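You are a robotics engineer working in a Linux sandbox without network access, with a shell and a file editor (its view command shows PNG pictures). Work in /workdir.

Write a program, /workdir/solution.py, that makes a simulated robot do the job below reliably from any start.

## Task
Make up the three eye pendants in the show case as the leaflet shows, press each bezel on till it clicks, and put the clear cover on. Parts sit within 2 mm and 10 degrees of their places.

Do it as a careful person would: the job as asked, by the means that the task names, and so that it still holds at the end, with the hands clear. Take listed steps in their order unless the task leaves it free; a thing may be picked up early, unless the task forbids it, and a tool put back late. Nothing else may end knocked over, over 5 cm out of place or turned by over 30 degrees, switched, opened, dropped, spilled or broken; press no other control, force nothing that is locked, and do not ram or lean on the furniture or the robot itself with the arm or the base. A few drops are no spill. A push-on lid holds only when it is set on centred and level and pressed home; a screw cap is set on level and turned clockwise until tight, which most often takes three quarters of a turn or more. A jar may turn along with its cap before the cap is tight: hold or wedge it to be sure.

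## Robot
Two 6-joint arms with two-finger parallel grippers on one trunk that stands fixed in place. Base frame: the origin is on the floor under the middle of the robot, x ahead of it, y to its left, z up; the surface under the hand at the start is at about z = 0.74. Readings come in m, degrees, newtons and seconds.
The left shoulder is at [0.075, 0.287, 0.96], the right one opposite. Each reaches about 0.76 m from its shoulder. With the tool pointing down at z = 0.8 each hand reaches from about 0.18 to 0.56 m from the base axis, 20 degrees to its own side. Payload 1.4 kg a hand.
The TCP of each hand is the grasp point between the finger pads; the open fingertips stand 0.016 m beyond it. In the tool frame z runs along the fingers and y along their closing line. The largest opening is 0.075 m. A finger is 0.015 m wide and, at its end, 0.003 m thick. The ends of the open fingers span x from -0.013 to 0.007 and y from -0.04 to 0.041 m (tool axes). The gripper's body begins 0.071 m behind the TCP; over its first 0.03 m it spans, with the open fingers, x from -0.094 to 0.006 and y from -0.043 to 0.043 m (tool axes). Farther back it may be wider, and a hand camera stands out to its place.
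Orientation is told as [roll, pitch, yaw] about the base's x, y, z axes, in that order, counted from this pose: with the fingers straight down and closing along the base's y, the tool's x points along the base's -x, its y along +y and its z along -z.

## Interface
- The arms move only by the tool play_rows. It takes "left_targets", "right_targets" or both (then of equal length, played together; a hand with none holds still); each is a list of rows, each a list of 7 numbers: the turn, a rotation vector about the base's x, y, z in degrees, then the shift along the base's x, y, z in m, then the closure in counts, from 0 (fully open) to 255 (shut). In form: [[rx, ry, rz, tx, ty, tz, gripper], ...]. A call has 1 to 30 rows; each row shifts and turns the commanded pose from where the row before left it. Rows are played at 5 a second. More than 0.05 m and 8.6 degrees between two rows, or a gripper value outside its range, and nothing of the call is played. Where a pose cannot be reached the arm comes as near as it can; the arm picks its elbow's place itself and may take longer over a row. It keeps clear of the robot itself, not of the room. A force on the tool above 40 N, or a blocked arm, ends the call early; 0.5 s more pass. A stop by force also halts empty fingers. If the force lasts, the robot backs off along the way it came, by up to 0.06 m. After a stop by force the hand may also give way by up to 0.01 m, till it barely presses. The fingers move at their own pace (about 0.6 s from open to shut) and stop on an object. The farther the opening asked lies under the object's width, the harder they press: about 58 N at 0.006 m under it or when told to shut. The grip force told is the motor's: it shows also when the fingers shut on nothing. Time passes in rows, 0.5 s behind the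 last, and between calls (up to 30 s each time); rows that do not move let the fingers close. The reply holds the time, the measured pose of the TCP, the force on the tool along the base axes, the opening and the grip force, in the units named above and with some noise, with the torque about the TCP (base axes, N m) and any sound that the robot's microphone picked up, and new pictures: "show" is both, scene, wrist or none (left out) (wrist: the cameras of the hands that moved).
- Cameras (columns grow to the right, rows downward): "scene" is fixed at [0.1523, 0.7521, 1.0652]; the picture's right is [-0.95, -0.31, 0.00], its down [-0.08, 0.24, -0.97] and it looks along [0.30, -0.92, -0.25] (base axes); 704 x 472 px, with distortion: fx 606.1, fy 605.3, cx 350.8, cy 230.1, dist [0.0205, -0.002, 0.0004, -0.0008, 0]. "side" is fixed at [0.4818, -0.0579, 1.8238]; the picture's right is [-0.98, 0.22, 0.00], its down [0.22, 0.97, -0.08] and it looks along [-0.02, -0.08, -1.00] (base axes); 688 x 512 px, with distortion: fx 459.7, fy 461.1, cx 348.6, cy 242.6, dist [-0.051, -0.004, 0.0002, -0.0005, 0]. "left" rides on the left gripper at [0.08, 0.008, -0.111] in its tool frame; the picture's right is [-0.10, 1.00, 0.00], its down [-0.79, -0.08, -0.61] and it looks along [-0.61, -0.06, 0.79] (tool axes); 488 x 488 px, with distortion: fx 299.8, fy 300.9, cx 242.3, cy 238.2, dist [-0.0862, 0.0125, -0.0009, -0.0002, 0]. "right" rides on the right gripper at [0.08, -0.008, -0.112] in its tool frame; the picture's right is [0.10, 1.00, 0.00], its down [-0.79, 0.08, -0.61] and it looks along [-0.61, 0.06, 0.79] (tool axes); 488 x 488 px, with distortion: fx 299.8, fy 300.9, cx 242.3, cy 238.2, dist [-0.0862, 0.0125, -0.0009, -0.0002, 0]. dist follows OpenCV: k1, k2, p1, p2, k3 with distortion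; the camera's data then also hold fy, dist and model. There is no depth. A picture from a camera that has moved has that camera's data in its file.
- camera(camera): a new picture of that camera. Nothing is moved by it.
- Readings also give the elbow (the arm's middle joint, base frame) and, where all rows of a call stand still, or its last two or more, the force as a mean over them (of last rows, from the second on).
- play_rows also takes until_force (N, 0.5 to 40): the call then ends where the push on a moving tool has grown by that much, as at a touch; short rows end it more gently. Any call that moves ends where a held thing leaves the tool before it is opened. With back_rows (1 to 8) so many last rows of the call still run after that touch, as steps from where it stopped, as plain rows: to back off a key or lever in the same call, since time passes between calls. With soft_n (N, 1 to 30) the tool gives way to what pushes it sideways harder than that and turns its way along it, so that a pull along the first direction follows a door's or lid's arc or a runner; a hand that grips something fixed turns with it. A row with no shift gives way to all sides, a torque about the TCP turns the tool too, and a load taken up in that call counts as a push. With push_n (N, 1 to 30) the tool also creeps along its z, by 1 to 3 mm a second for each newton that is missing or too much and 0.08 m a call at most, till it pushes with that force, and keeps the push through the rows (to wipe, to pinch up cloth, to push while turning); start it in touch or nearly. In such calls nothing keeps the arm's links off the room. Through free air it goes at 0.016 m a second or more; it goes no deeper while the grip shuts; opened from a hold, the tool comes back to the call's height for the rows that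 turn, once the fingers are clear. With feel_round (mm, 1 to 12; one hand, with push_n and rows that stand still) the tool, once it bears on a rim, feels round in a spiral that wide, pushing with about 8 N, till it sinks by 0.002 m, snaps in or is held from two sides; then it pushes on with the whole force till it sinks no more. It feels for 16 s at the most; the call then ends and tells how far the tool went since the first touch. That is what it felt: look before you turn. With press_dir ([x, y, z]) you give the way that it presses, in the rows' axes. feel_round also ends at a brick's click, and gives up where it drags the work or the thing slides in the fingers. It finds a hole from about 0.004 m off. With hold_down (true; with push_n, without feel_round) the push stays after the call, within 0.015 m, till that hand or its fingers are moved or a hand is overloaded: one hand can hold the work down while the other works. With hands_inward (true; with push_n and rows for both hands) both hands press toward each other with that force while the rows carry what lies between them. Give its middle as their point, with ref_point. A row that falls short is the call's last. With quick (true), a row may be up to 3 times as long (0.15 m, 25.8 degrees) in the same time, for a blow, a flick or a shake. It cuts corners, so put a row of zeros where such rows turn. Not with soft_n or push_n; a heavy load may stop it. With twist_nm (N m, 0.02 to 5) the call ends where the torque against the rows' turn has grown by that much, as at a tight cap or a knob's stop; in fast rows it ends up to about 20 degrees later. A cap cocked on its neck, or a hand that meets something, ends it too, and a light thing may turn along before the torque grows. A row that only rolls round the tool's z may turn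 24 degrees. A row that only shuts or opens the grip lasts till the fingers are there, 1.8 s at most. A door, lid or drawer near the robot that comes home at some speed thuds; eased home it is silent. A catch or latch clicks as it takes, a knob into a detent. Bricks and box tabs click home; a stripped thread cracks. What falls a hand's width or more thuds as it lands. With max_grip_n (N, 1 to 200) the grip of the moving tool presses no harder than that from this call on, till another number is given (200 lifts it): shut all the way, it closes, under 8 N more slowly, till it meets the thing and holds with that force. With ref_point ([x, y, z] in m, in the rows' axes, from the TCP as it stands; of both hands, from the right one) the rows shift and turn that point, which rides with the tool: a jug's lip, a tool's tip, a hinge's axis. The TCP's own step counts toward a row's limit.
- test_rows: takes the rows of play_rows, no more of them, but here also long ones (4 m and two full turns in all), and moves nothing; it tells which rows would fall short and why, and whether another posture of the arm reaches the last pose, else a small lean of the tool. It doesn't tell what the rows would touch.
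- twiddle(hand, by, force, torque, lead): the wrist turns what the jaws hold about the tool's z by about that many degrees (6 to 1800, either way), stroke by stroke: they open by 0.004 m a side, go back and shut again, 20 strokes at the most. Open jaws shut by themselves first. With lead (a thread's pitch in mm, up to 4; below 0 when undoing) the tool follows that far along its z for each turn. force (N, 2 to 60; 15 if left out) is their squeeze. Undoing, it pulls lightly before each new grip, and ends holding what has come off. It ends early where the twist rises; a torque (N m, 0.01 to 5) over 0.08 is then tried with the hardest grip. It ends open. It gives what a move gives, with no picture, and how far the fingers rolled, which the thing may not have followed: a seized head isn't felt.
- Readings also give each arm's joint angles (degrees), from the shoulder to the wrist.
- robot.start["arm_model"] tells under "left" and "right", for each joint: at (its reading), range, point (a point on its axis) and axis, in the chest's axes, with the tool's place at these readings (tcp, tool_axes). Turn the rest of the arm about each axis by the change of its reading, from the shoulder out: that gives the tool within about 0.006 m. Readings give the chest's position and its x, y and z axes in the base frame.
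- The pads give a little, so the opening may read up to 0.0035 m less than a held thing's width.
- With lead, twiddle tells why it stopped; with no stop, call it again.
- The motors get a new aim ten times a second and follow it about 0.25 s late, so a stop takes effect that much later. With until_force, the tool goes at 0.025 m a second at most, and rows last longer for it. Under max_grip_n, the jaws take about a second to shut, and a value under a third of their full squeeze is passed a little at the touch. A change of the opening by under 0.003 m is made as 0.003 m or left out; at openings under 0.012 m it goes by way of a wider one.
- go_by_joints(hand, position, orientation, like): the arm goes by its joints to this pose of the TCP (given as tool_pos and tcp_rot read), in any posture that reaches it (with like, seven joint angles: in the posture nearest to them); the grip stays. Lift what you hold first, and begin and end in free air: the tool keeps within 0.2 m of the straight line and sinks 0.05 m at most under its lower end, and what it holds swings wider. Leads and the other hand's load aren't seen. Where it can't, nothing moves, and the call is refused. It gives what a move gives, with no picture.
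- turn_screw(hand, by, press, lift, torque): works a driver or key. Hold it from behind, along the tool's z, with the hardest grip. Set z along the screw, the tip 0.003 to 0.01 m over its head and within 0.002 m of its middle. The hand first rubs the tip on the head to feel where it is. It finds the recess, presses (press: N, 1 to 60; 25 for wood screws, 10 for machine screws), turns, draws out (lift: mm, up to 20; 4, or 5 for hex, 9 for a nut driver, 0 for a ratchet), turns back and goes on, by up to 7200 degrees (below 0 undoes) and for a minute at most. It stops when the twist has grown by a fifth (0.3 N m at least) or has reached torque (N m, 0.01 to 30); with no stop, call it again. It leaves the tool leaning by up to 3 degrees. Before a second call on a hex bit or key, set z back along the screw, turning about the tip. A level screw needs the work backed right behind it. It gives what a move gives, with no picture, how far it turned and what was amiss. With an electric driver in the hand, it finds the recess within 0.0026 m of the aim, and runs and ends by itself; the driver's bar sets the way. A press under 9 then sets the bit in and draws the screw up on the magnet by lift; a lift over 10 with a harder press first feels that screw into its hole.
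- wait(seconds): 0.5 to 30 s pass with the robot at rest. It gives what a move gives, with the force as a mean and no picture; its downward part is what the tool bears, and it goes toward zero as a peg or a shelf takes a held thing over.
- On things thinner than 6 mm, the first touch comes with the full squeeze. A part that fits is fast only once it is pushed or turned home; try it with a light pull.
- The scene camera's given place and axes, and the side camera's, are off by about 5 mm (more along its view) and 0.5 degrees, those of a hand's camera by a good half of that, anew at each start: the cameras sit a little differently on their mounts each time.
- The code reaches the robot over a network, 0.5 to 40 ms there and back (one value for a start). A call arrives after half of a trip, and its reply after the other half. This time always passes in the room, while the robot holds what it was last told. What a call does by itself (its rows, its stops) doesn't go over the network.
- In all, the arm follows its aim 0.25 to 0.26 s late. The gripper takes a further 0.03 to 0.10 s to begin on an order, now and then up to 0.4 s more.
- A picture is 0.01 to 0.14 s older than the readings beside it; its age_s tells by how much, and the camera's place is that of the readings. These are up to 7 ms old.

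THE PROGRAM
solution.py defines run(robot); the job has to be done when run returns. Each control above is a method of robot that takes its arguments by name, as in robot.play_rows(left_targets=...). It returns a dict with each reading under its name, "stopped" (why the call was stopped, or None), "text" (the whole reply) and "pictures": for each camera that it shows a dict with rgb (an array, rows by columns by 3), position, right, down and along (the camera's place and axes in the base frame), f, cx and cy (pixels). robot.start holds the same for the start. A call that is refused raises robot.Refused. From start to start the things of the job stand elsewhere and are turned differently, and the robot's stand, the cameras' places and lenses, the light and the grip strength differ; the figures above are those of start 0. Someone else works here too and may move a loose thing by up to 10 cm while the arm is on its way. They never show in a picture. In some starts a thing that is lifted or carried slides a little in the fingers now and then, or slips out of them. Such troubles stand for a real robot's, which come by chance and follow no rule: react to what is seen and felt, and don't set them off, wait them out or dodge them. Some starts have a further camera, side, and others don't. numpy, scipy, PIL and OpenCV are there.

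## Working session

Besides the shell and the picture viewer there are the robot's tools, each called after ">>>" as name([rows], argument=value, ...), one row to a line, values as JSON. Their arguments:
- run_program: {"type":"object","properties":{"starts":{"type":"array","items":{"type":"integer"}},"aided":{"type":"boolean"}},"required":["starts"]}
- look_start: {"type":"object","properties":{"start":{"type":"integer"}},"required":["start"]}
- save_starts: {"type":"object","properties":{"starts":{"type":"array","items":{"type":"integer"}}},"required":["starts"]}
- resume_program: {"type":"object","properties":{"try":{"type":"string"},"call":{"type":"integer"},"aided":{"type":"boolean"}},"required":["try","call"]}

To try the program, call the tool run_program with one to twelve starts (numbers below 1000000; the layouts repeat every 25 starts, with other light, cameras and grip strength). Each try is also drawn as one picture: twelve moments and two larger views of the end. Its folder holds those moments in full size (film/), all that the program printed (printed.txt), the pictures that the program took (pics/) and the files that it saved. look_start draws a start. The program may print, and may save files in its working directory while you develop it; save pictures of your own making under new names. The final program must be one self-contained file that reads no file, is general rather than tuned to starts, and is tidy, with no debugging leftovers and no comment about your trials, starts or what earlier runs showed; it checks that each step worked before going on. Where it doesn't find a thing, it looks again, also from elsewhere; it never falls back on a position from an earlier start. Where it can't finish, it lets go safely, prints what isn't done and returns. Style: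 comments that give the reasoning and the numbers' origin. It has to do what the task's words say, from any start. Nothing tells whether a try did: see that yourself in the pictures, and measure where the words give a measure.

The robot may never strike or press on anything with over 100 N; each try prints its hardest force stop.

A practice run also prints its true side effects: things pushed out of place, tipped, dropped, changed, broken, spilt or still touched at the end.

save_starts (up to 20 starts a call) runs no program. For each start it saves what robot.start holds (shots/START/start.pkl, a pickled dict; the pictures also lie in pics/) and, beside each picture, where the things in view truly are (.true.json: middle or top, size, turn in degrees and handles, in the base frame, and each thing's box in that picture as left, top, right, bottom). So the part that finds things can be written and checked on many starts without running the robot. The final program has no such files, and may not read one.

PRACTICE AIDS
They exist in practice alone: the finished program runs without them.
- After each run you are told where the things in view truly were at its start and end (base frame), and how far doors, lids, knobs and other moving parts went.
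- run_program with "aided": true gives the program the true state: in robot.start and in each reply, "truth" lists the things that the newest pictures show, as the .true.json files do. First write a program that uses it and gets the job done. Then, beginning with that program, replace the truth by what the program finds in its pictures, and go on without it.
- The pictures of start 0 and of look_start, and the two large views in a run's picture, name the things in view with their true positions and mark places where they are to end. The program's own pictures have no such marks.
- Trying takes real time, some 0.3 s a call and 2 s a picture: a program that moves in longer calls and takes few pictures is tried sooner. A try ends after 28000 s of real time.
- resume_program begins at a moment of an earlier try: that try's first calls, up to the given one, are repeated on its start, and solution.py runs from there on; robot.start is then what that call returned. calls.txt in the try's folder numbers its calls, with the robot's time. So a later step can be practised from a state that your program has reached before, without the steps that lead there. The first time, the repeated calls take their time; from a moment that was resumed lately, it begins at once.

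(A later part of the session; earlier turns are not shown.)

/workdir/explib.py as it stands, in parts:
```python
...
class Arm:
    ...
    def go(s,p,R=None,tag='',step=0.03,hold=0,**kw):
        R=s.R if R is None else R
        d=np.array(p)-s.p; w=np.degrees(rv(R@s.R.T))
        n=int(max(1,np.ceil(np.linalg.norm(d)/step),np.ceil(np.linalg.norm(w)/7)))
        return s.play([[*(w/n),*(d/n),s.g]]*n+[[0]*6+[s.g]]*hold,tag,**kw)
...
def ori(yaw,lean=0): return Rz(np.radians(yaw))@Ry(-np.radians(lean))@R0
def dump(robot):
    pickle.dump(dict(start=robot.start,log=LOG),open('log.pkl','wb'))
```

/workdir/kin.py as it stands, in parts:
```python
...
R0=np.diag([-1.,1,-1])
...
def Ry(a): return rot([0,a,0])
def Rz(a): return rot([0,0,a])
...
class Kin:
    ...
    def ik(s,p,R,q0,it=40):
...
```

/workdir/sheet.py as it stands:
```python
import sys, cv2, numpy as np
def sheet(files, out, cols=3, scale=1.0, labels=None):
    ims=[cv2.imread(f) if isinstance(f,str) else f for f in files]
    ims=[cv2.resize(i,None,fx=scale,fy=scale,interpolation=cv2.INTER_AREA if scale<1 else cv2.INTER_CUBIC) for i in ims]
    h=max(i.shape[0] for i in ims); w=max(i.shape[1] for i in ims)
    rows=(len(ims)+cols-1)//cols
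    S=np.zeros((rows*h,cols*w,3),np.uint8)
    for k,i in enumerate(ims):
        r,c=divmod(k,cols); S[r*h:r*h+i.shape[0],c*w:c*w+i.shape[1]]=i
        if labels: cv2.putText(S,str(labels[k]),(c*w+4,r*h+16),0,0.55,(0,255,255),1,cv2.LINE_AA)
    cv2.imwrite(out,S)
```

View /workdir/tmp/a.png

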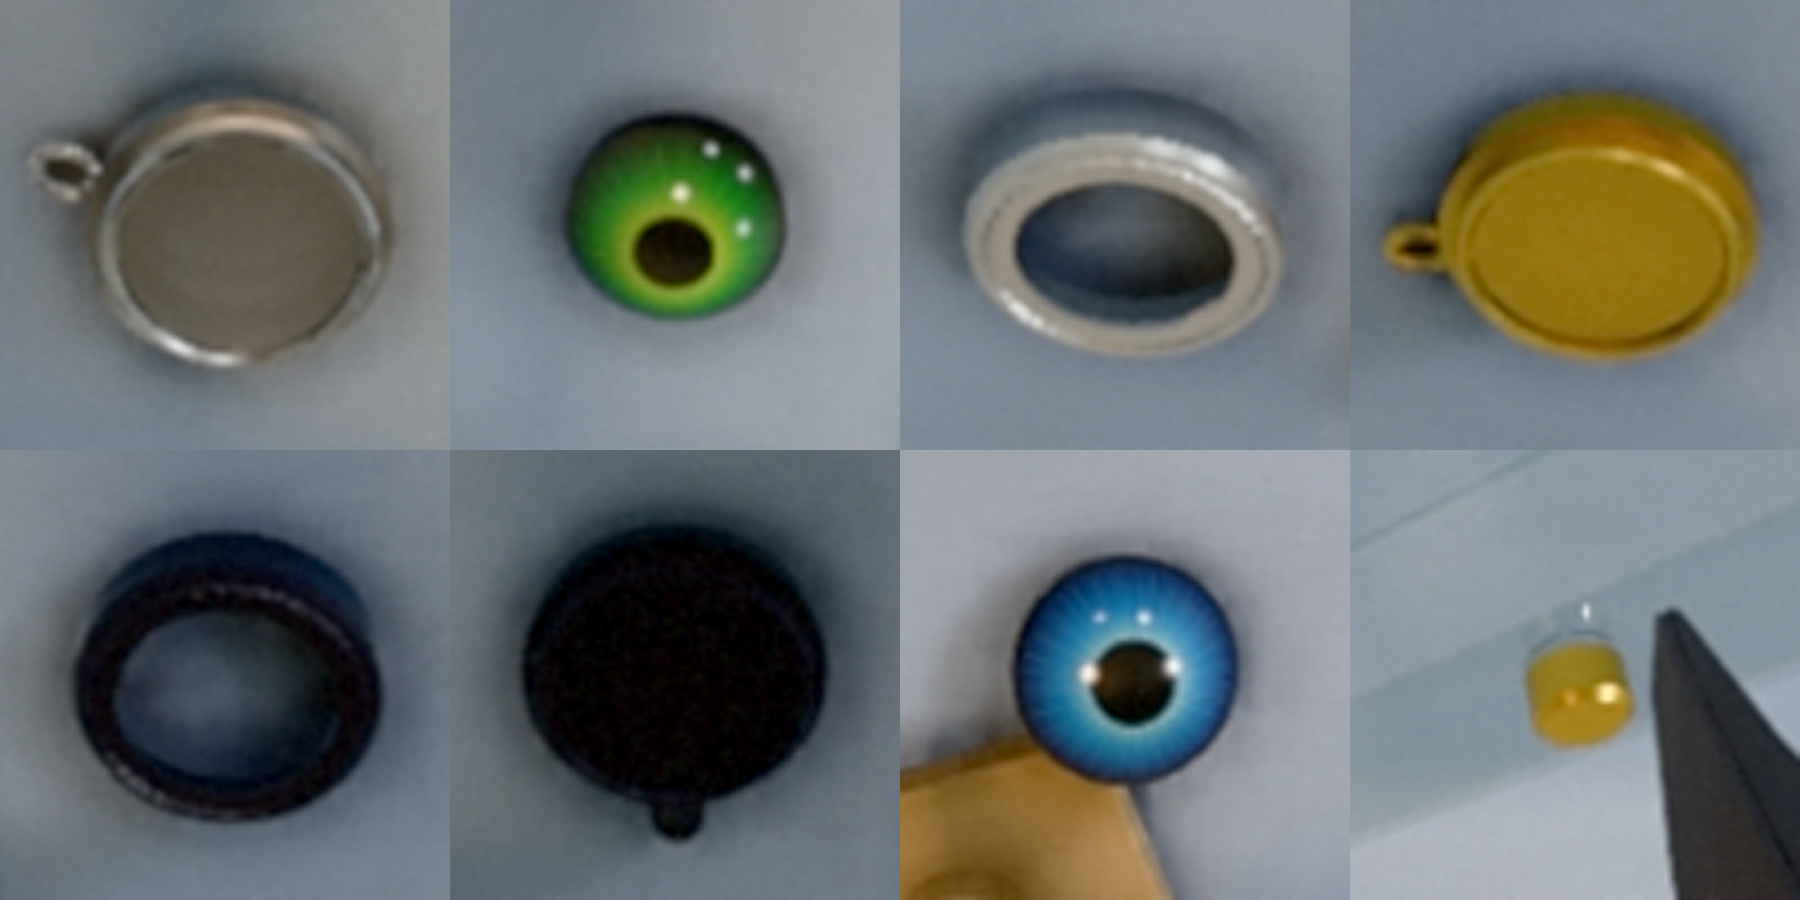

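```bash
cd /workdir
cat > reach.py <<'E'
import numpy as np,pickle
from kin import *
s=pickle.load(open('shots/0/start.pkl','rb'));k=Kin(s['arm_model']['right'])
def ikc(p,R):
    # closed form, right arm. J5 axis/J6 axis intersect at W5
    z=R[:,2]; W5=p-R[:,0]*0.044-z*0.1662
    d=W5-[.06,-.3,.96]; q1=np.arctan2(d[1],d[0]); Rl=Rz(-q1)@R; zl=Rl[:,2]
    q5=np.arcsin(np.clip(zl[1],-1,1)); ph=np.arctan2(zl[0],zl[2])%(2*np.pi)
    u=np.array([np.sin(ph),0,np.cos(ph)]); W=Rz(-q1)@d-0.0741*u-[.02,0,0]
    D=np.hypot(W[0],W[2]); 
    if D>0.5135: return None
    e=np.arccos((D*D-.264**2-.25224**2)/(2*.264*.25224)); q2=np.arctan2(W[0],W[2])-np.arctan2(.25224*np.sin(e),.264+.25224*np.cos(e))
    q3=e+np.radians(13.76); q4=ph-q2-q3
    x0=np.array([np.cos(ph),0,-np.sin(ph)]); y0=np.cross(zl,x0); q6=np.arctan2(Rl[:,0]@y0,Rl[:,0]@x0)
    q=np.degrees([q1,q2,q3,q4,q5,q6])
    if abs(q[3])>86 or abs(q[5])>115: return None
    return q
print('psi\\th',' '.join('%4d'%t for t in range(-50,55,10)))
for ps in range(0,181,15):
    row=[]
    for th in range(-50,55,10):
        best=0
        R=Rz(np.radians(ps))@Ry(-np.radians(th))@R0
        for r in np.arange(0.3,0.78,0.005):
            if ikc(np.array([.06+r,-.3,.743])-0.014*R[:,2],R) is not None: best=r
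        row.append(best)
    print('%5d '%ps,' '.join('%4.0f'%(1000*r) for r in row))
E
python3 reach.py; python3 -c "
from sheet import *
P='runs/004_start0/pics/'
a=cv2.imread(P+'067_scene.png')[20:330,150:560]
b=cv2.imread(P+'074_scene.png')[60:420,30:460]
ims=[(255*(i/255.)**0.55).astype(np.uint8) for i in (a,b)]
sheet(ims,'tmp/a.png',2,2.2)
"
```

```text
psi\th  -50  -40  -30  -20  -10    0   10   20   30   40   50
    0     0    0  345  395  445  485  530  575  620  660  695
   15     0    0  350  400  445  485  530  575  615  655  690
   30     0  310  365  410  455  490  530  570  605  645  675
   45     0  340  390  430  465  500  530  560  590  620  645
   60   330  380  420  455  480  505  530  550  570  590  605
   75   395  435  465  485  500  515  530  540  550  555  555
   90   470  490  505  515  525  530  530  530  525  515  500
  105   540  550  550  550  545  540  530  515  500    0    0
  120   615  605  595  585  570  455    0    0    0    0    0
  135   335  325  300    0    0    0    0    0    0    0    0
  150     0    0    0    0    0    0    0    0    0    0    0
  165     0    0    0    0    0    0    0    0    0    0    0
  180     0    0    0    0    0    0    0    0    0    0    0
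```

View /workdir/tmp/a.png

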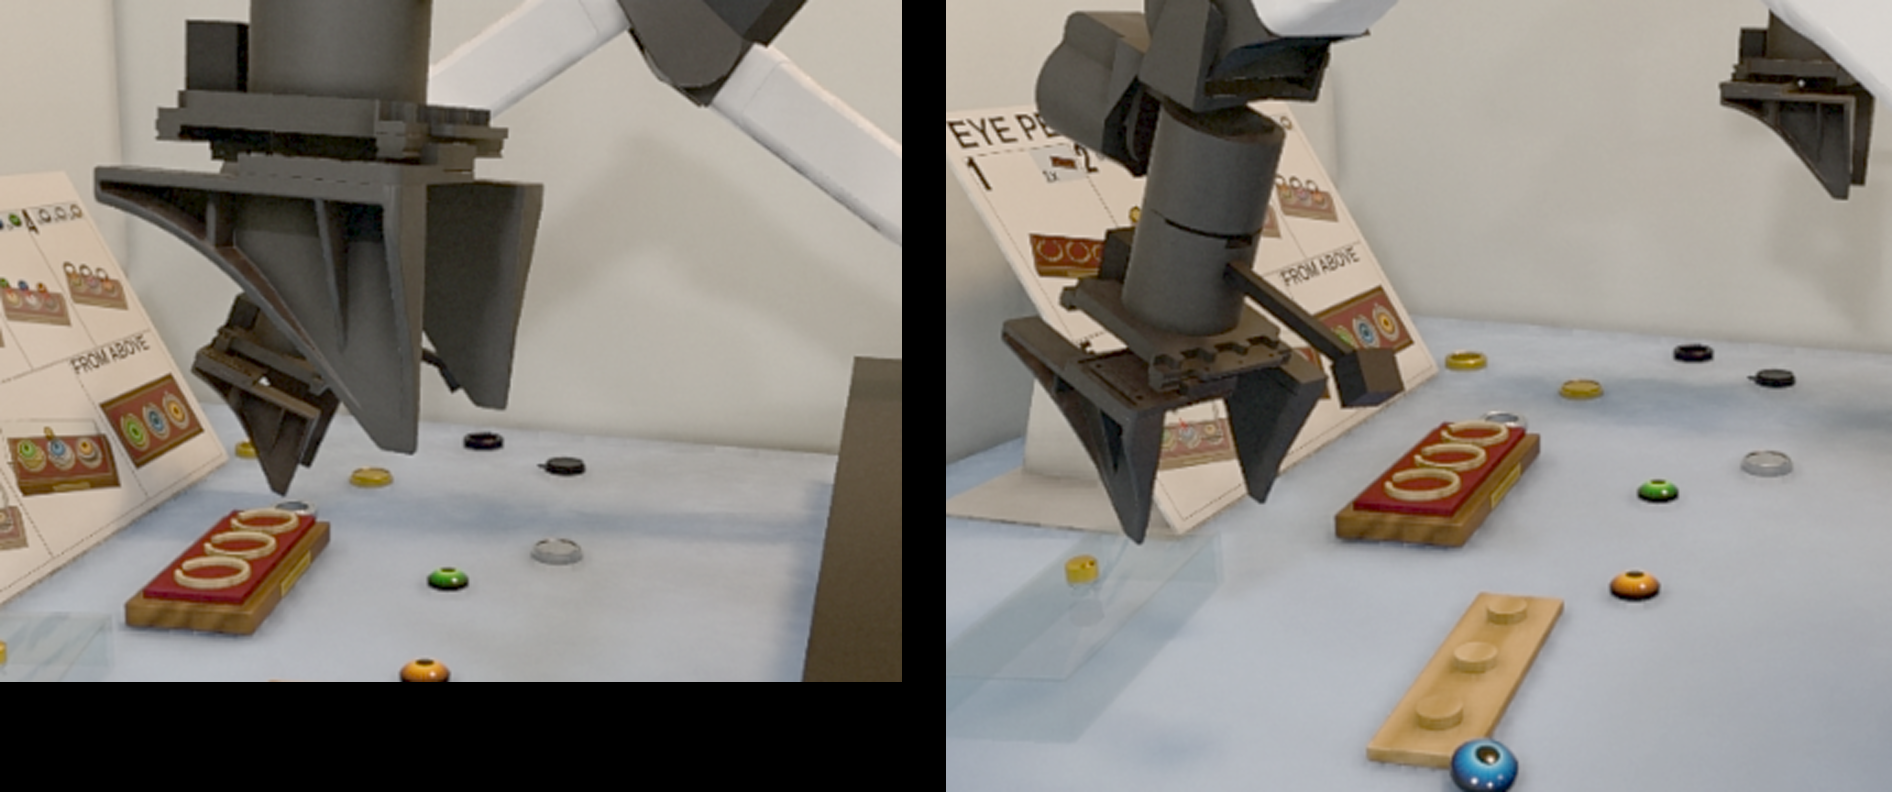

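```bash
cd /workdir
cat > e2.py <<'E'
def run(robot):
    T={t['name']:t for t in robot.start['truth']}
    c=np.array(T['show case']['centre'])
    A={h:Arm(robot,h) for h in('left','right')}
    base={'left':np.array([.06,.3]),'right':np.array([.06,-.3])}
    rng=np.random.default_rng(1)
    for h,sg in (('left',1),('right',-1)): A[h].go([0.3,0.33*sg,0.96],ori(0),'park')
    for h,sg in (('left',1),('right',-1)):
        a=A[h];k=Kin(robot.start['arm_model'][h])
        d=c[:2]-base[h];az=np.degrees(np.arctan2(d[1],d[0]))
        a.go([*(c[:2]-0.1*d/np.linalg.norm(d)),0.9],ori(az,10),'pre')
        n=0
        while n<22:
            psi=rng.uniform(-100,100); th=rng.uniform(-10,35)
            R=ori(az+psi,th); p=np.array([*(c[:2]+rng.uniform(-.025,.025,2)),rng.uniform(.81,.85)])
            p[:2]+=-R[:2,0]/np.linalg.norm(R[:2,0])*0.02
            q,e=k.ik(p,R,np.radians(a.r[h+'_joint angles'])[k.J])
            if e>1e-4 or q[2]<np.radians(30): continue
            mid=(a.p+p)/2
            y0=np.degrees(np.arctan2(-a.R[1,0],-a.R[0,0]))
            if abs(y0-az-psi)>120: continue
            n+=1
            a.go(p,R,'case',hold=1,show='wrist')
        a.go([*(c[:2]-0.1*d/np.linalg.norm(d)),0.9],ori(az,10),'pre')
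        a.go([0.3,0.33*sg,0.96],ori(0),'park')
    dump(robot)
E
cat kin.py explib.py e2.py > solution.py; python3 -c "
from sheet import *
P='runs/004_start0/pics/'
a=cv2.imread(P+'062_right.png')[0:220,20:430]
sheet([(255*(a/255.)**0.8).astype(np.uint8)],'tmp/a.png',1,4)
"
```

```text
(no output)
```

>>> run_program(starts=[5,9,10,21], aided=true)

```text
start 5: the program ran to its end; ended at 121 s after 52 calls; force stops 0; side effects: none; picture: runs/005_start5/film.png
truly, at the start (base frame, m): show case middle [0.439, 0.063, 0.755], turned -21.0 degrees; locket back middle [0.515, -0.251, 0.744], turned 160.0 degrees; locket eye middle [0.507, 0.306, 0.756], turned -63.0 degrees; locket back middle [0.558, -0.118, 0.744], turned -101.0 degrees; locket eye middle [0.477, 0.22, 0.754], turned -125.0 degrees; locket back middle [0.637, 0.099, 0.744], turned 93.0 degrees; locket eye middle [0.401, 0.266, 0.746], turned -101.0 degrees; case cover middle [0.614, 0.357, 0.766], turned -64.0 degrees; snap bezel middle [0.655, -0.108, 0.745], turned 116.0 degrees; snap bezel middle [0.412, -0.081, 0.745], turned -20.0 degrees; snap bezel middle [0.649, 0.022, 0.745], turned -113.0 degrees; drying board middle [0.487, 0.299, 0.747], turned -80.0 degrees; clay horn middle [0.45, 0.53, 0.76], turned -90.0 degrees; clay horn middle [0.508, 0.53, 0.76], turned -90.0 degrees; clay horn middle [0.566, 0.53, 0.76], turned -90.0 degrees
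truly, at the end (base frame, m): show case middle [0.439, 0.063, 0.755], turned -21.0 degrees; locket back middle [0.515, -0.251, 0.744], turned 160.0 degrees; locket eye middle [0.507, 0.306, 0.756], turned -63.0 degrees; locket back middle [0.558, -0.118, 0.744], turned -101.0 degrees; locket eye middle [0.477, 0.22, 0.754], turned -125.0 degrees; locket back middle [0.637, 0.099, 0.744], turned 93.0 degrees; locket eye middle [0.401, 0.266, 0.746], turned -101.0 degrees; case cover middle [0.614, 0.357, 0.766], turned -64.0 degrees; snap bezel middle [0.655, -0.108, 0.745], turned 116.0 degrees; snap bezel middle [0.412, -0.081, 0.745], turned -20.0 degrees; snap bezel middle [0.649, 0.022, 0.745], turned -113.0 degrees; drying board middle [0.487, 0.299, 0.747], turned -80.0 degrees; clay horn middle [0.45, 0.53, 0.76], turned -90.0 degrees; clay horn middle [0.508, 0.53, 0.76], turned -90.0 degrees; clay horn middle [0.566, 0.53, 0.76], turned -90.0 degrees; clay horn middle [0.624, 0.53, 0.76], turned -90.0 degrees
t=66.9 p [0.4305 0.0982 0.8203] err [3.5 2.8 9.2] [ 0.5 -1.1 -0.1] F [1.4, 2.6, -0.3] w 0.0749 0.1 
case       t=69.7 p [0.4439 0.0519 0.8369] err [-2.   1.  -6.1] [-0.6  0.6  0.9] F [1.7, 1.7, 0.3] w 0.0749 0.1 
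case       t=72.7 p [0.4601 0.0325 0.8198] err [-0.4  1.5  5.3] [ 0.7 -0.2  0.3] F [-2.9, -3.8, 0.3] w 0.0749 0.1 
case       t=76.6 p [0.4464 0.099  0.8171] err [-0.8  2.   4.9] [ 0.4 -0.5 -0.3] F [-0.6, 0.5, -0.5] w 0.0749 0.2 
case       t=79.6 p [0.4293 0.0579 0.8161] err [-0.3  2.   4. ] [ 0.6  0.1 -0.4] F [-3.0, -1.8, -0.7] w 0.0749 0.2 
case       t=81.1 p [0.4142 0.0929 0.8308] err [  0.3  -4.4 -12.5] [-1.6  1.1  0.3] F [1.1, 0.6, -0.7] w 0.0749 0.1 
case       t=85.1 p [0.4614 0.0558 0.8225] err [1.6 2.8 5.5] [ 0.7 -0.4  0.9] F [-1.3, -1.6, 0.2] w 0.0749 0.1 
case       t=86.6 p [0.4438 0.0655 0.8369] err [0.8 3.  5.2] [ 0.1 -0.6  0.1] F [-2.5, -2.1, -0.1] w 0.0749 0.0 
case       t=87.8 p [0.4772 0.092  0.8255] err [ 3.3 -0.2  7.6] [0.5 0.1 0.4] F [-1.7, -2.2, 0.8] w 0.0749 0.0 
case       t=88.9 p [0.4569 0.0566 0.8145] err [-0.4  3.6 -7. ] [0.1 0.4 0.9] F [1.6, 2.2, -1.0] w 0.0749 0.0 
case       t=90.3 p [0.4696 0.0755 0.8158] err [-0.1 -1.   3.8] [0.5 0.1 0.4] F [-2.8, -3.0, -0.3] w 0.0749 0.0 
case       t=93.2 p [0.4354 0.0646 0.8219] err [ 0.4  4.8 -3.8] [-0.  -0.3 -0.1] F [2.1, 1.7, -0.2] w 0.0749 0.1 
case       t=96.7 p [0.459  0.0401 0.8481] err [-1.2  5.2  9.5] [ 0.7 -0.5  0.8] F [1.1, 0.1, 0.4] w 0.0749 0.1 
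case       t=98.0 p [0.44   0.0686 0.8178] err [-0.3  0.5 -4.7] [-0.1  1.2  0.4] F [2.6, 2.1, 0.0] w 0.0749 0.0 
case       t=102.0 p [0.4521 0.0968 0.8438] err [-1.2  3.4  4.9] [-0.  -0.5 -0.2] F [-1.1, -0.2, -1.7] w 0.0749 0.0 
case       t=103.9 p [0.4107 0.0734 0.8338] err [3.3 0.2 5.5] [-0.  -0.6 -0.6] F [-3.0, -3.4, 0.0] w 0.0749 0.1 
case       t=105.5 p [0.4187 0.0569 0.8261] err [2.1 1.  4.5] [ 1.  -0.4  0.5] F [-3.0, -3.6, -0.5] w 0.0749 0.1 
case       t=109.4 p [0.4442 0.0702 0.8342] err [ 0.6 -1.5 -6.9] [-0.8  0.9  0.3] F [1.6, 1.2, 0.7] w 0.0749 0.1 
case       t=113.5 p [0.4123 0.0965 0.8484] err [ 4.3  3.5 11.4] [ 0.5 -1.3 -0.2] F [-0.1, 0.1, 0.6] w 0.0749 0.0 
case       t=116.7 p [0.4603 0.0759 0.8242] err [-2.8  1.9 -5.2] [-0.6  0.7  0.4] F [0.2, 0.8, -0.1] w 0.0749 0.1 
pre        t=118.2 p [ 0.3701 -0.0016  0.8961] err [ 3.3  4.6 -3.9] [ 0.6 -0.2  0.2] F [2.7, 1.9, 0.0] w 0.0749 0.1 
park       t=121.2 p [ 0.2987 -0.3261  0.9575] err [-1.3  3.9 -2.5] [ 0.   0.9 -0.1] F [-0.5, 0.7, 0.1] w 0.0749 0.0

start 9: the program ran to its end; ended at 122 s after 52 calls; force stops 0; side effects: none; picture: runs/005_start9/film.png
truly, at the start (base frame, m): show case middle [0.377, 0.059, 0.755], turned 103.0 degrees; locket back middle [0.452, -0.114, 0.744], turned 102.0 degrees; locket eye middle [0.372, 0.327, 0.746], turned 29.0 degrees; locket back middle [0.499, -0.23, 0.744], turned 13.0 degrees; locket eye middle [0.381, 0.234, 0.746], turned -145.0 degrees; locket back middle [0.524, -0.013, 0.744], turned -49.0 degrees; locket eye middle [0.529, 0.147, 0.746], turned -50.0 degrees; case cover middle [0.676, 0.368, 0.766], turned 122.0 degrees; snap bezel middle [0.566, -0.189, 0.745], turned 78.0 degrees; snap bezel middle [0.264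, -0.02, 0.745], turned 137.0 degrees; snap bezel middle [0.502, -0.347, 0.745], turned -146.0 degrees; drying board middle [0.46, 0.285, 0.747], turned -90.0 degrees
truly, at the end (base frame, m): show case middle [0.377, 0.059, 0.755], turned 103.0 degrees; locket back middle [0.452, -0.114, 0.744], turned 102.0 degrees; locket eye middle [0.372, 0.327, 0.746], turned 29.0 degrees; locket back middle [0.499, -0.23, 0.744], turned 13.0 degrees; locket eye middle [0.381, 0.234, 0.746], turned -145.0 degrees; locket back middle [0.524, -0.013, 0.744], turned -49.0 degrees; locket eye middle [0.529, 0.147, 0.746], turned -50.0 degrees; case cover middle [0.676, 0.368, 0.766], turned 122.0 degrees; snap bezel middle [0.566, -0.189, 0.745], turned 78.0 degrees; snap bezel middle [0.264, -0.02, 0.745], turned 137.0 degrees; snap bezel middle [0.502, -0.347, 0.745], turned -146.0 degrees; drying board middle [0.46, 0.285, 0.747], turned -90.0 degrees; clay horn middle [0.45, 0.53, 0.76], turned -90.0 degrees; clay horn middle [0.508, 0.53, 0.76], turned -90.0 degrees; clay horn middle [0.566, 0.53, 0.76], turned -90.0 degrees; dragon eye middle [0.45, 0.655, 0.75], turned -65.0 degrees
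0787 0.8205] err [ 1.5 -0.8  4.5] [ 0.9 -0.1 -0.8] F [-1.5, -3.2, 1.0] w 0.0751 0.2 
case       t=68.4 p [0.3528 0.0846 0.8072] err [ 1.7 -4.2 -7.8] [-1.1  0.3 -1. ] F [1.5, 3.0, -0.2] w 0.0751 0.0 
case       t=70.5 p [0.3673 0.0678 0.8471] err [-2.5  2.3  3.5] [0.6 0.3 0.6] F [-1.9, -1.9, 0.3] w 0.0751 0.1 
case       t=73.4 p [0.3991 0.0769 0.825 ] err [-2.1 -0.7 -5.9] [-0.5  1.   0.5] F [0.7, 2.6, -0.1] w 0.0751 0.1 
case       t=75.2 p [0.418  0.0482 0.8545] err [-0.7  0.5  5. ] [ 0.1 -0.8  0.7] F [-1.6, -2.2, 0.1] w 0.0751 0.1 
case       t=78.5 p [0.3812 0.0674 0.816 ] err [ 0.7 -5.3 -9.3] [-1.1  0.6 -0.8] F [2.5, 3.8, -0.7] w 0.0751 0.1 
case       t=79.7 p [0.362  0.0958 0.8042] err [ 2.4 -3.2 -6.5] [-1.  -0.  -0.1] F [2.5, 3.8, -0.7] w 0.0751 0.2 
case       t=83.2 p [0.3848 0.0775 0.8264] err [-0.  -2.2 -7.8] [-0.4  0.9  0.2] F [1.0, 0.7, -0.1] w 0.0751 0.1 
case       t=86.9 p [0.3636 0.0889 0.8137] err [ 0.2 -2.   2.6] [ 0.  -0.3 -0.3] F [-2.8, -3.2, 0.2] w 0.0751 0.0 
case       t=89.8 p [0.391  0.0536 0.8212] err [-0.6  0.9  2.3] [ 0.7 -0.1  0.4] F [-2.3, -2.1, -0.1] w 0.0751 0.1 
case       t=92.4 p [0.3665 0.0879 0.8122] err [ 1.9 -5.2 -7.9] [-1.2  0.3 -0.5] F [2.4, 2.4, -0.3] w 0.0751 0.0 
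case       t=96.5 p [0.3799 0.0488 0.816 ] err [ 1.4 -4.   0.2] [0.3 0.4 0.2] F [-1.0, -1.6, 0.3] w 0.0751 0.0 
case       t=100.7 p [0.3614 0.052  0.8189] err [ 3.4 -4.3  1.9] [-0.2 -0.8 -0.7] F [-2.0, -2.2, 0.5] w 0.0751 0.0 
case       t=104.7 p [0.3944 0.0763 0.8447] err [ 0.4 -1.  -3.5] [0.2 0.4 0.9] F [-0.9, -1.5, -0.7] w 0.0751 0.1 
case       t=106.0 p [0.3747 0.0522 0.8104] err [  0.3  -2.4 -10. ] [-0.6  0.6  0.6] F [2.4, 1.9, -0.9] w 0.0751 0.1 
case       t=107.8 p [0.3811 0.0671 0.8386] err [ 4.2 -4.4  2.6] [ 0.2 -0.4 -0.4] F [1.4, 1.6, 0.9] w 0.0751 0.1 
case       t=109.9 p [0.3857 0.0439 0.8354] err [ 2.8 -4.3 -7.6] [-0.9  0.7 -0.3] F [1.1, 2.3, -0.4] w 0.0751 0.0 
case       t=113.3 p [0.4159 0.0573 0.8255] err [ 0.2 -1.8  2. ] [ 0.1 -0.4  0.7] F [-4.7, -3.3, -1.8] w 0.0751 0.0 
case       t=114.6 p [0.3883 0.066  0.8196] err [ 1.2 -3.3 -7.2] [-0.2  1.3 -0.3] F [0.8, -0.1, -0.2] w 0.0751 0.1 
case       t=116.1 p [0.3996 0.0227 0.8066] err [ 0.1 -5.7 -7.9] [-0.1  1.4  0.4] F [0.2, 0.5, -0.5] w 0.0751 0.1 
pre        t=119.2 p [ 0.3113 -0.0207  0.8906] err [ 0.5 -4.7 -9.4] [-1.   0.6  0. ] F [0.3, 0.0, 0.4] w 0.0751 0.0 
park       t=122.0 p [ 0.3017 -0.3292  0.9574] err [ 1.7  0.8 -2.6] [ 0.3  0.2 -0. ] F [-2.4, 0.7, -0.7] w 0.0751 0.1

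start 10: the program ran to its end; ended at 122 s after 52 calls; force stops 0; side effects: none; picture: runs/005_start10/film.png
truly, at the start (base frame, m): show case middle [0.417, 0.065, 0.755], turned -174.0 degrees; locket back middle [0.581, -0.066, 0.744], turned 22.0 degrees; locket eye middle [0.511, -0.081, 0.746], turned -8.0 degrees; locket back middle [0.457, -0.238, 0.744], turned 43.0 degrees; locket eye middle [0.434, 0.245, 0.746], turned -93.0 degrees; locket back middle [0.604, 0.072, 0.744], turned -152.0 degrees; locket eye middle [0.516, 0.309, 0.759], turned 137.0 degrees; case cover middle [0.649, 0.266, 0.766], turned 86.0 degrees; snap bezel middle [0.493, -0.154, 0.745], turned -49.0 degrees; snap bezel middle [0.702, -0.073, 0.745], turned -56.0 degrees; snap bezel middle [0.786, -0.314, 0.745], turned 175.0 degrees; clay horn middle [0.5, 0.48, 0.76], turned -90.0 degrees; dragon eye middle [0.5, 0.605, 0.75], turned -65.0 degrees; clay horn middle [0.558, 0.48, 0.76], turned -90.0 degrees; drying board middle [0.511, 0.242, 0.747], turned -104.0 degrees; clay eyelid middle [0.583, 0.583, 0.757], turned -94.0 degrees
truly, at the end (base frame, m): show case middle [0.417, 0.065, 0.755], turned -174.0 degrees; locket back middle [0.581, -0.066, 0.744], turned 22.0 degrees; locket eye middle [0.511, -0.081, 0.746], turned -8.0 degrees; locket back middle [0.457, -0.238, 0.744], turned 43.0 degrees; locket eye middle [0.434, 0.245, 0.746], turned -93.0 degrees; locket back middle [0.604, 0.072, 0.744], turned -152.0 degrees; locket eye middle [0.516, 0.309, 0.759], turned 137.0 degrees; case cover middle [0.649, 0.266, 0.766], turned 86.0 degrees; snap bezel middle [0.493, -0.154, 0.745], turned -49.0 degrees; snap bezel middle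 [0.702, -0.073, 0.745], turned -56.0 degrees; snap bezel middle [0.786, -0.314, 0.745], turned 175.0 degrees; drying board middle [0.511, 0.242, 0.747], turned -104.0 degrees; clay horn middle [0.5, 0.48, 0.76], turned -90.0 degrees; clay horn middle [0.558, 0.48, 0.76], turned -90.0 degrees; dragon eye middle [0.5, 0.605, 0.75], turned -65.0 degrees; clay horn middle [0.616, 0.48, 0.76], turned -90.0 degrees
p [0.4237 0.0827 0.8255] err [-1.3 -2.  -8.7] [-0.4  1.   0.4] F [-1.0, -0.3, -1.0] w 0.075 0.0 
case       t=72.9 p [0.4041 0.0972 0.8159] err [-0.2  0.   4.8] [ 0.2 -0.5 -0.4] F [-3.7, -3.0, -0.3] w 0.075 0.1 
case       t=74.2 p [0.4053 0.0973 0.8207] err [-0.3 -1.8  0.6] [-0.1  0.3  0.2] F [-1.2, -1.3, 0.2] w 0.075 0.0 
case       t=78.4 p [0.4182 0.0577 0.8188] err [ 0.  -0.1  3. ] [ 0.2 -0.   0.2] F [-1.7, -4.0, -1.2] w 0.075 0.0 
case       t=80.0 p [0.4116 0.0608 0.8242] err [-2.3  1.   3.8] [-0.2 -0.9  0.6] F [-3.8, -1.9, -1.1] w 0.075 0.1 
case       t=83.0 p [0.4236 0.0526 0.8388] err [ 0.1 -0.9 -4.2] [-0.7  0.3 -0.9] F [1.6, 1.8, -0.1] w 0.075 0.1 
case       t=85.9 p [0.4369 0.0342 0.8172] err [-2.   0.7  2.7] [0.3 0.1 0.3] F [-2.4, -2.0, -0.8] w 0.075 0.0 
case       t=88.2 p [0.4384 0.0677 0.8316] err [-1.5  2.4  4.6] [-0.1 -0.9 -0.1] F [-3.4, -4.0, -0.2] w 0.075 0.0 
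case       t=90.8 p [0.4253 0.0965 0.8069] err [ 0.6 -2.8 -5.3] [-1.   0.4 -1.3] F [2.1, 2.5, -0.6] w 0.075 0.0 
case       t=92.9 p [0.4383 0.0631 0.8318] err [-3.2  2.9  5.8] [ 0.4 -0.4  0.5] F [-3.9, -3.5, -0.3] w 0.075 0.0 
case       t=97.1 p [0.4081 0.0557 0.8175] err [ 1.  -1.7  5.4] [ 0.1 -0.3 -0.6] F [-0.5, 0.3, 0.4] w 0.075 0.1 
case       t=98.6 p [0.3907 0.093  0.8352] err [-0.6 -6.  -8.1] [-1.1  0.9 -0.1] F [1.5, 1.2, -0.9] w 0.075 0.0 
case       t=102.6 p [0.4361 0.0575 0.8213] err [-1.7  1.9  4.3] [ 0.3 -0.2  0.4] F [-1.5, -3.2, -0.1] w 0.075 0.1 
case       t=104.2 p [0.4197 0.067  0.8373] err [-1.1  1.9  5.6] [ 0.1 -0.7 -0.2] F [-0.7, -1.6, -0.1] w 0.075 0.1 
case       t=105.3 p [0.4531 0.0948 0.83  ] err [ 1.4 -0.1 12.1] [ 0.4 -0.3  0.1] F [0.7, 0.1, 0.5] w 0.075 0.0 
case       t=106.9 p [0.4271 0.1002 0.8326] err [ 0.8 -2.3  6.4] [ 0.1 -0.7 -0.8] F [-2.7, -2.9, 0.2] w 0.075 0.0 
case       t=108.8 p [0.4304 0.0576 0.8174] err [-4.8  2.  -4.1] [-0.5  0.9  0.9] F [1.6, 2.2, 0.0] w 0.075 0.0 
case       t=110.2 p [0.4457 0.078  0.8171] err [-2.2 -1.1  5.1] [ 0.2 -0.1  0.3] F [-2.3, -3.2, 0.2] w 0.075 0.1 
case       t=113.2 p [0.412  0.064  0.8224] err [-0.4  1.8 -3.3] [-0.4 -0.3 -0.5] F [1.2, 0.7, -0.6] w 0.075 0.0 
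case       t=116.5 p [0.4359 0.0401 0.8458] err [-2.6  2.6  7.2] [ 0.3 -0.1  0.7] F [-3.1, -2.6, 0.0] w 0.075 0.2 
pre        t=119.3 p [ 0.3517 -0.0058  0.8996] err [ 4.6  0.7 -0.4] [-0.2 -0.5 -1.1] F [1.6, 1.5, 0.8] w 0.075 0.1 
park       t=122.2 p [ 0.2979 -0.3257  0.9585] err [-2.1  4.3 -1.5] [-0.2  0.4 -0.1] F [0.1, 0.1, -0.8] w 0.075 0.0

start 21: the program ran to its end; ended at 121 s after 52 calls; force stops 0; side effects: none; picture: runs/005_start21/film.png
truly, at the start (base frame, m): show case middle [0.431, -0.052, 0.755], turned -172.0 degrees; locket back middle [0.559, -0.242, 0.744], turned -49.0 degrees; locket eye middle [0.64, 0.016, 0.746], turned 120.0 degrees; locket back middle [0.614, -0.065, 0.744], turned 12.0 degrees; locket eye middle [0.423, 0.068, 0.746], turned 95.0 degrees; locket back middle [0.636, -0.158, 0.744], turned 51.0 degrees; locket eye middle [0.405, 0.196, 0.746], turned 169.0 degrees; case cover middle [0.574, 0.295, 0.766], turned 112.0 degrees; snap bezel middle [0.418, -0.156, 0.745], turned 88.0 degrees; snap bezel middle [0.574, 0.147, 0.745], turned 16.0 degrees; snap bezel middle [0.419, -0.251, 0.745], turned -121.0 degrees; clay horn middle [0.45, 0.43, 0.76], turned -90.0 degrees; dragon eye middle [0.45, 0.555, 0.75], turned -65.0 degrees; clay horn middle [0.508, 0.43, 0.76], turned -90.0 degrees; clay eyelid middle [0.533, 0.533, 0.757], turned -94.0 degrees; clay horn middle [0.566, 0.43, 0.76], turned -90.0 degrees
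truly, at the end (base frame, m): show case middle [0.431, -0.052, 0.755], turned -172.0 degrees; locket back middle [0.559, -0.242, 0.744], turned -49.0 degrees; locket eye middle [0.64, 0.016, 0.746], turned 120.0 degrees; locket back middle [0.614, -0.065, 0.744], turned 12.0 degrees; locket eye middle [0.423, 0.068, 0.746], turned 95.0 degrees; locket back middle [0.636, -0.158, 0.744], turned 51.0 degrees; locket eye middle [0.405, 0.196, 0.746], turned 169.0 degrees; case cover middle [0.574, 0.295, 0.766], turned 112.0 degrees; snap bezel middle [0.418, -0.156, 0.745], turned 88.0 degrees; snap bezel middle [0.574, 0.147, 0.745], turned 16.0 degrees; snap bezel middle [0.419, -0.251, 0.745], turned -121.0 degrees; clay horn middle [0.45, 0.43, 0.76], turned -90.0 degrees; drying board middle [0.46, 0.185, 0.747], turned -90.0 degrees; clay horn middle [0.508, 0.43, 0.76], turned -90.0 degrees; clay horn middle [0.566, 0.43, 0.76], turned -90.0 degrees; clay eyelid middle [0.533, 0.533, 0.757], turned -94.0 degrees
 0. ] F [2.9, 1.1, 0.1] w 0.0751 0.1 
case       t=75.6 p [ 0.448  -0.0508  0.8453] err [-0.8  3.2  4.2] [ 0.5 -0.3  0.6] F [-2.5, -1.7, 0.6] w 0.0751 0.1 
case       t=77.9 p [ 0.4514 -0.0666  0.8133] err [-0.  -1.1 -3.7] [-0.3  1.1  0.2] F [2.7, 2.6, -0.6] w 0.0751 0.0 
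case       t=80.0 p [ 0.454  -0.0408  0.8166] err [-0.3  1.   5.1] [ 0.  -0.4 -0.2] F [-3.9, -1.0, -0.3] w 0.0751 0.1 
case       t=83.0 p [ 0.4454 -0.0163  0.85  ] err [1.6 0.4 3. ] [ 0.7 -0.2 -0.5] F [-1.8, -2.3, -1.0] w 0.0751 0.2 
case       t=84.7 p [ 0.4338 -0.0355  0.8306] err [-2.2  1.2 -4.7] [-0.9  0.4  0.9] F [4.1, 3.0, 0.3] w 0.0751 0.0 
case       t=87.2 p [ 0.433  -0.0533  0.8271] err [-2.9  2.6 -4.6] [-0.4  1.2  0.7] F [1.9, 2.0, -0.2] w 0.0751 0.1 
case       t=88.4 p [ 0.4685 -0.0257  0.8268] err [2.  0.5 8.9] [0.5 0.1 0.3] F [-0.2, 0.7, 0.5] w 0.0751 0.1 
case       t=90.1 p [ 0.4538 -0.0529  0.8182] err [-0.4  1.8  4.2] [-0.  -0.4 -0.2] F [-3.3, -1.4, -0.6] w 0.0751 0.1 
case       t=91.2 p [ 0.4422 -0.0181  0.8227] err [-0.5 -0.2 -3.5] [-0.4  1.   0.3] F [0.7, 0.9, 0.4] w 0.0751 0.0 
case       t=93.1 p [ 0.4465 -0.0616  0.8168] err [-2.7  3.9 -4.7] [-0.4  1.3  1. ] F [1.8, 1.3, -0.9] w 0.0751 0.0 
case       t=94.7 p [ 0.4506 -0.0641  0.8284] err [-0.9  0.6  4.4] [-0.2 -0.3  0.6] F [-3.1, -1.1, -0.2] w 0.0751 0.1 
case       t=96.4 p [ 0.4596 -0.0427  0.8062] err [-1.  -0.9 -5.8] [-0.6  1.4  0.1] F [1.8, 1.6, -1.1] w 0.0751 0.1 
case       t=99.9 p [ 0.4346 -0.0227  0.8255] err [1.  0.1 3.2] [-0.2 -0.8 -0.8] F [-2.5, -1.5, 0.4] w 0.0751 0.1 
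case       t=101.6 p [ 0.4404 -0.0333  0.8193] err [-1.3  5.1  3. ] [ 0.5 -0.1  1. ] F [-1.8, -1.0, -0.3] w 0.0751 0.0 
case       t=103.8 p [ 0.447  -0.0378  0.8299] err [-2.3  3.  -5.8] [-0.4  1.1  1. ] F [2.7, 1.3, -0.1] w 0.0751 0.0 
case       t=106.3 p [ 0.4286 -0.0548  0.8215] err [-1.1  2.5 -4.2] [-1.   0.9 -0.3] F [1.7, 1.5, -0.3] w 0.0751 0.1 
case       t=109.6 p [ 0.4482 -0.0785  0.8415] err [-2.1  4.5  2.9] [0.3 0.3 0.5] F [-2.3, -0.7, -0.4] w 0.0751 0.0 
case       t=112.9 p [ 0.4689 -0.0212  0.8237] err [ 2.9 -1.2  4.9] [-0.1 -0.6 -0.7] F [-1.4, -0.7, -0.7] w 0.0751 0.0 
case       t=116.1 p [ 0.4329 -0.0479  0.8173] err [ 2.2  2.1 -5.2] [0.2 0.8 0.1] F [0.5, 2.0, -1.1] w 0.0751 0.0 
pre        t=118.6 p [ 0.3488 -0.1057  0.8944] err [ 0.9  1.9 -5.6] [-1.   0.2 -0.2] F [-0.6, 1.3, 0.1] w 0.0751 0.1 
park       t=120.7 p [ 0.2998 -0.3261  0.9551] err [-0.2  3.9 -4.9] [-0.2  0.9 -0.1] F [-0.2, 0.3, -0.3] w 0.0751 0.0
```

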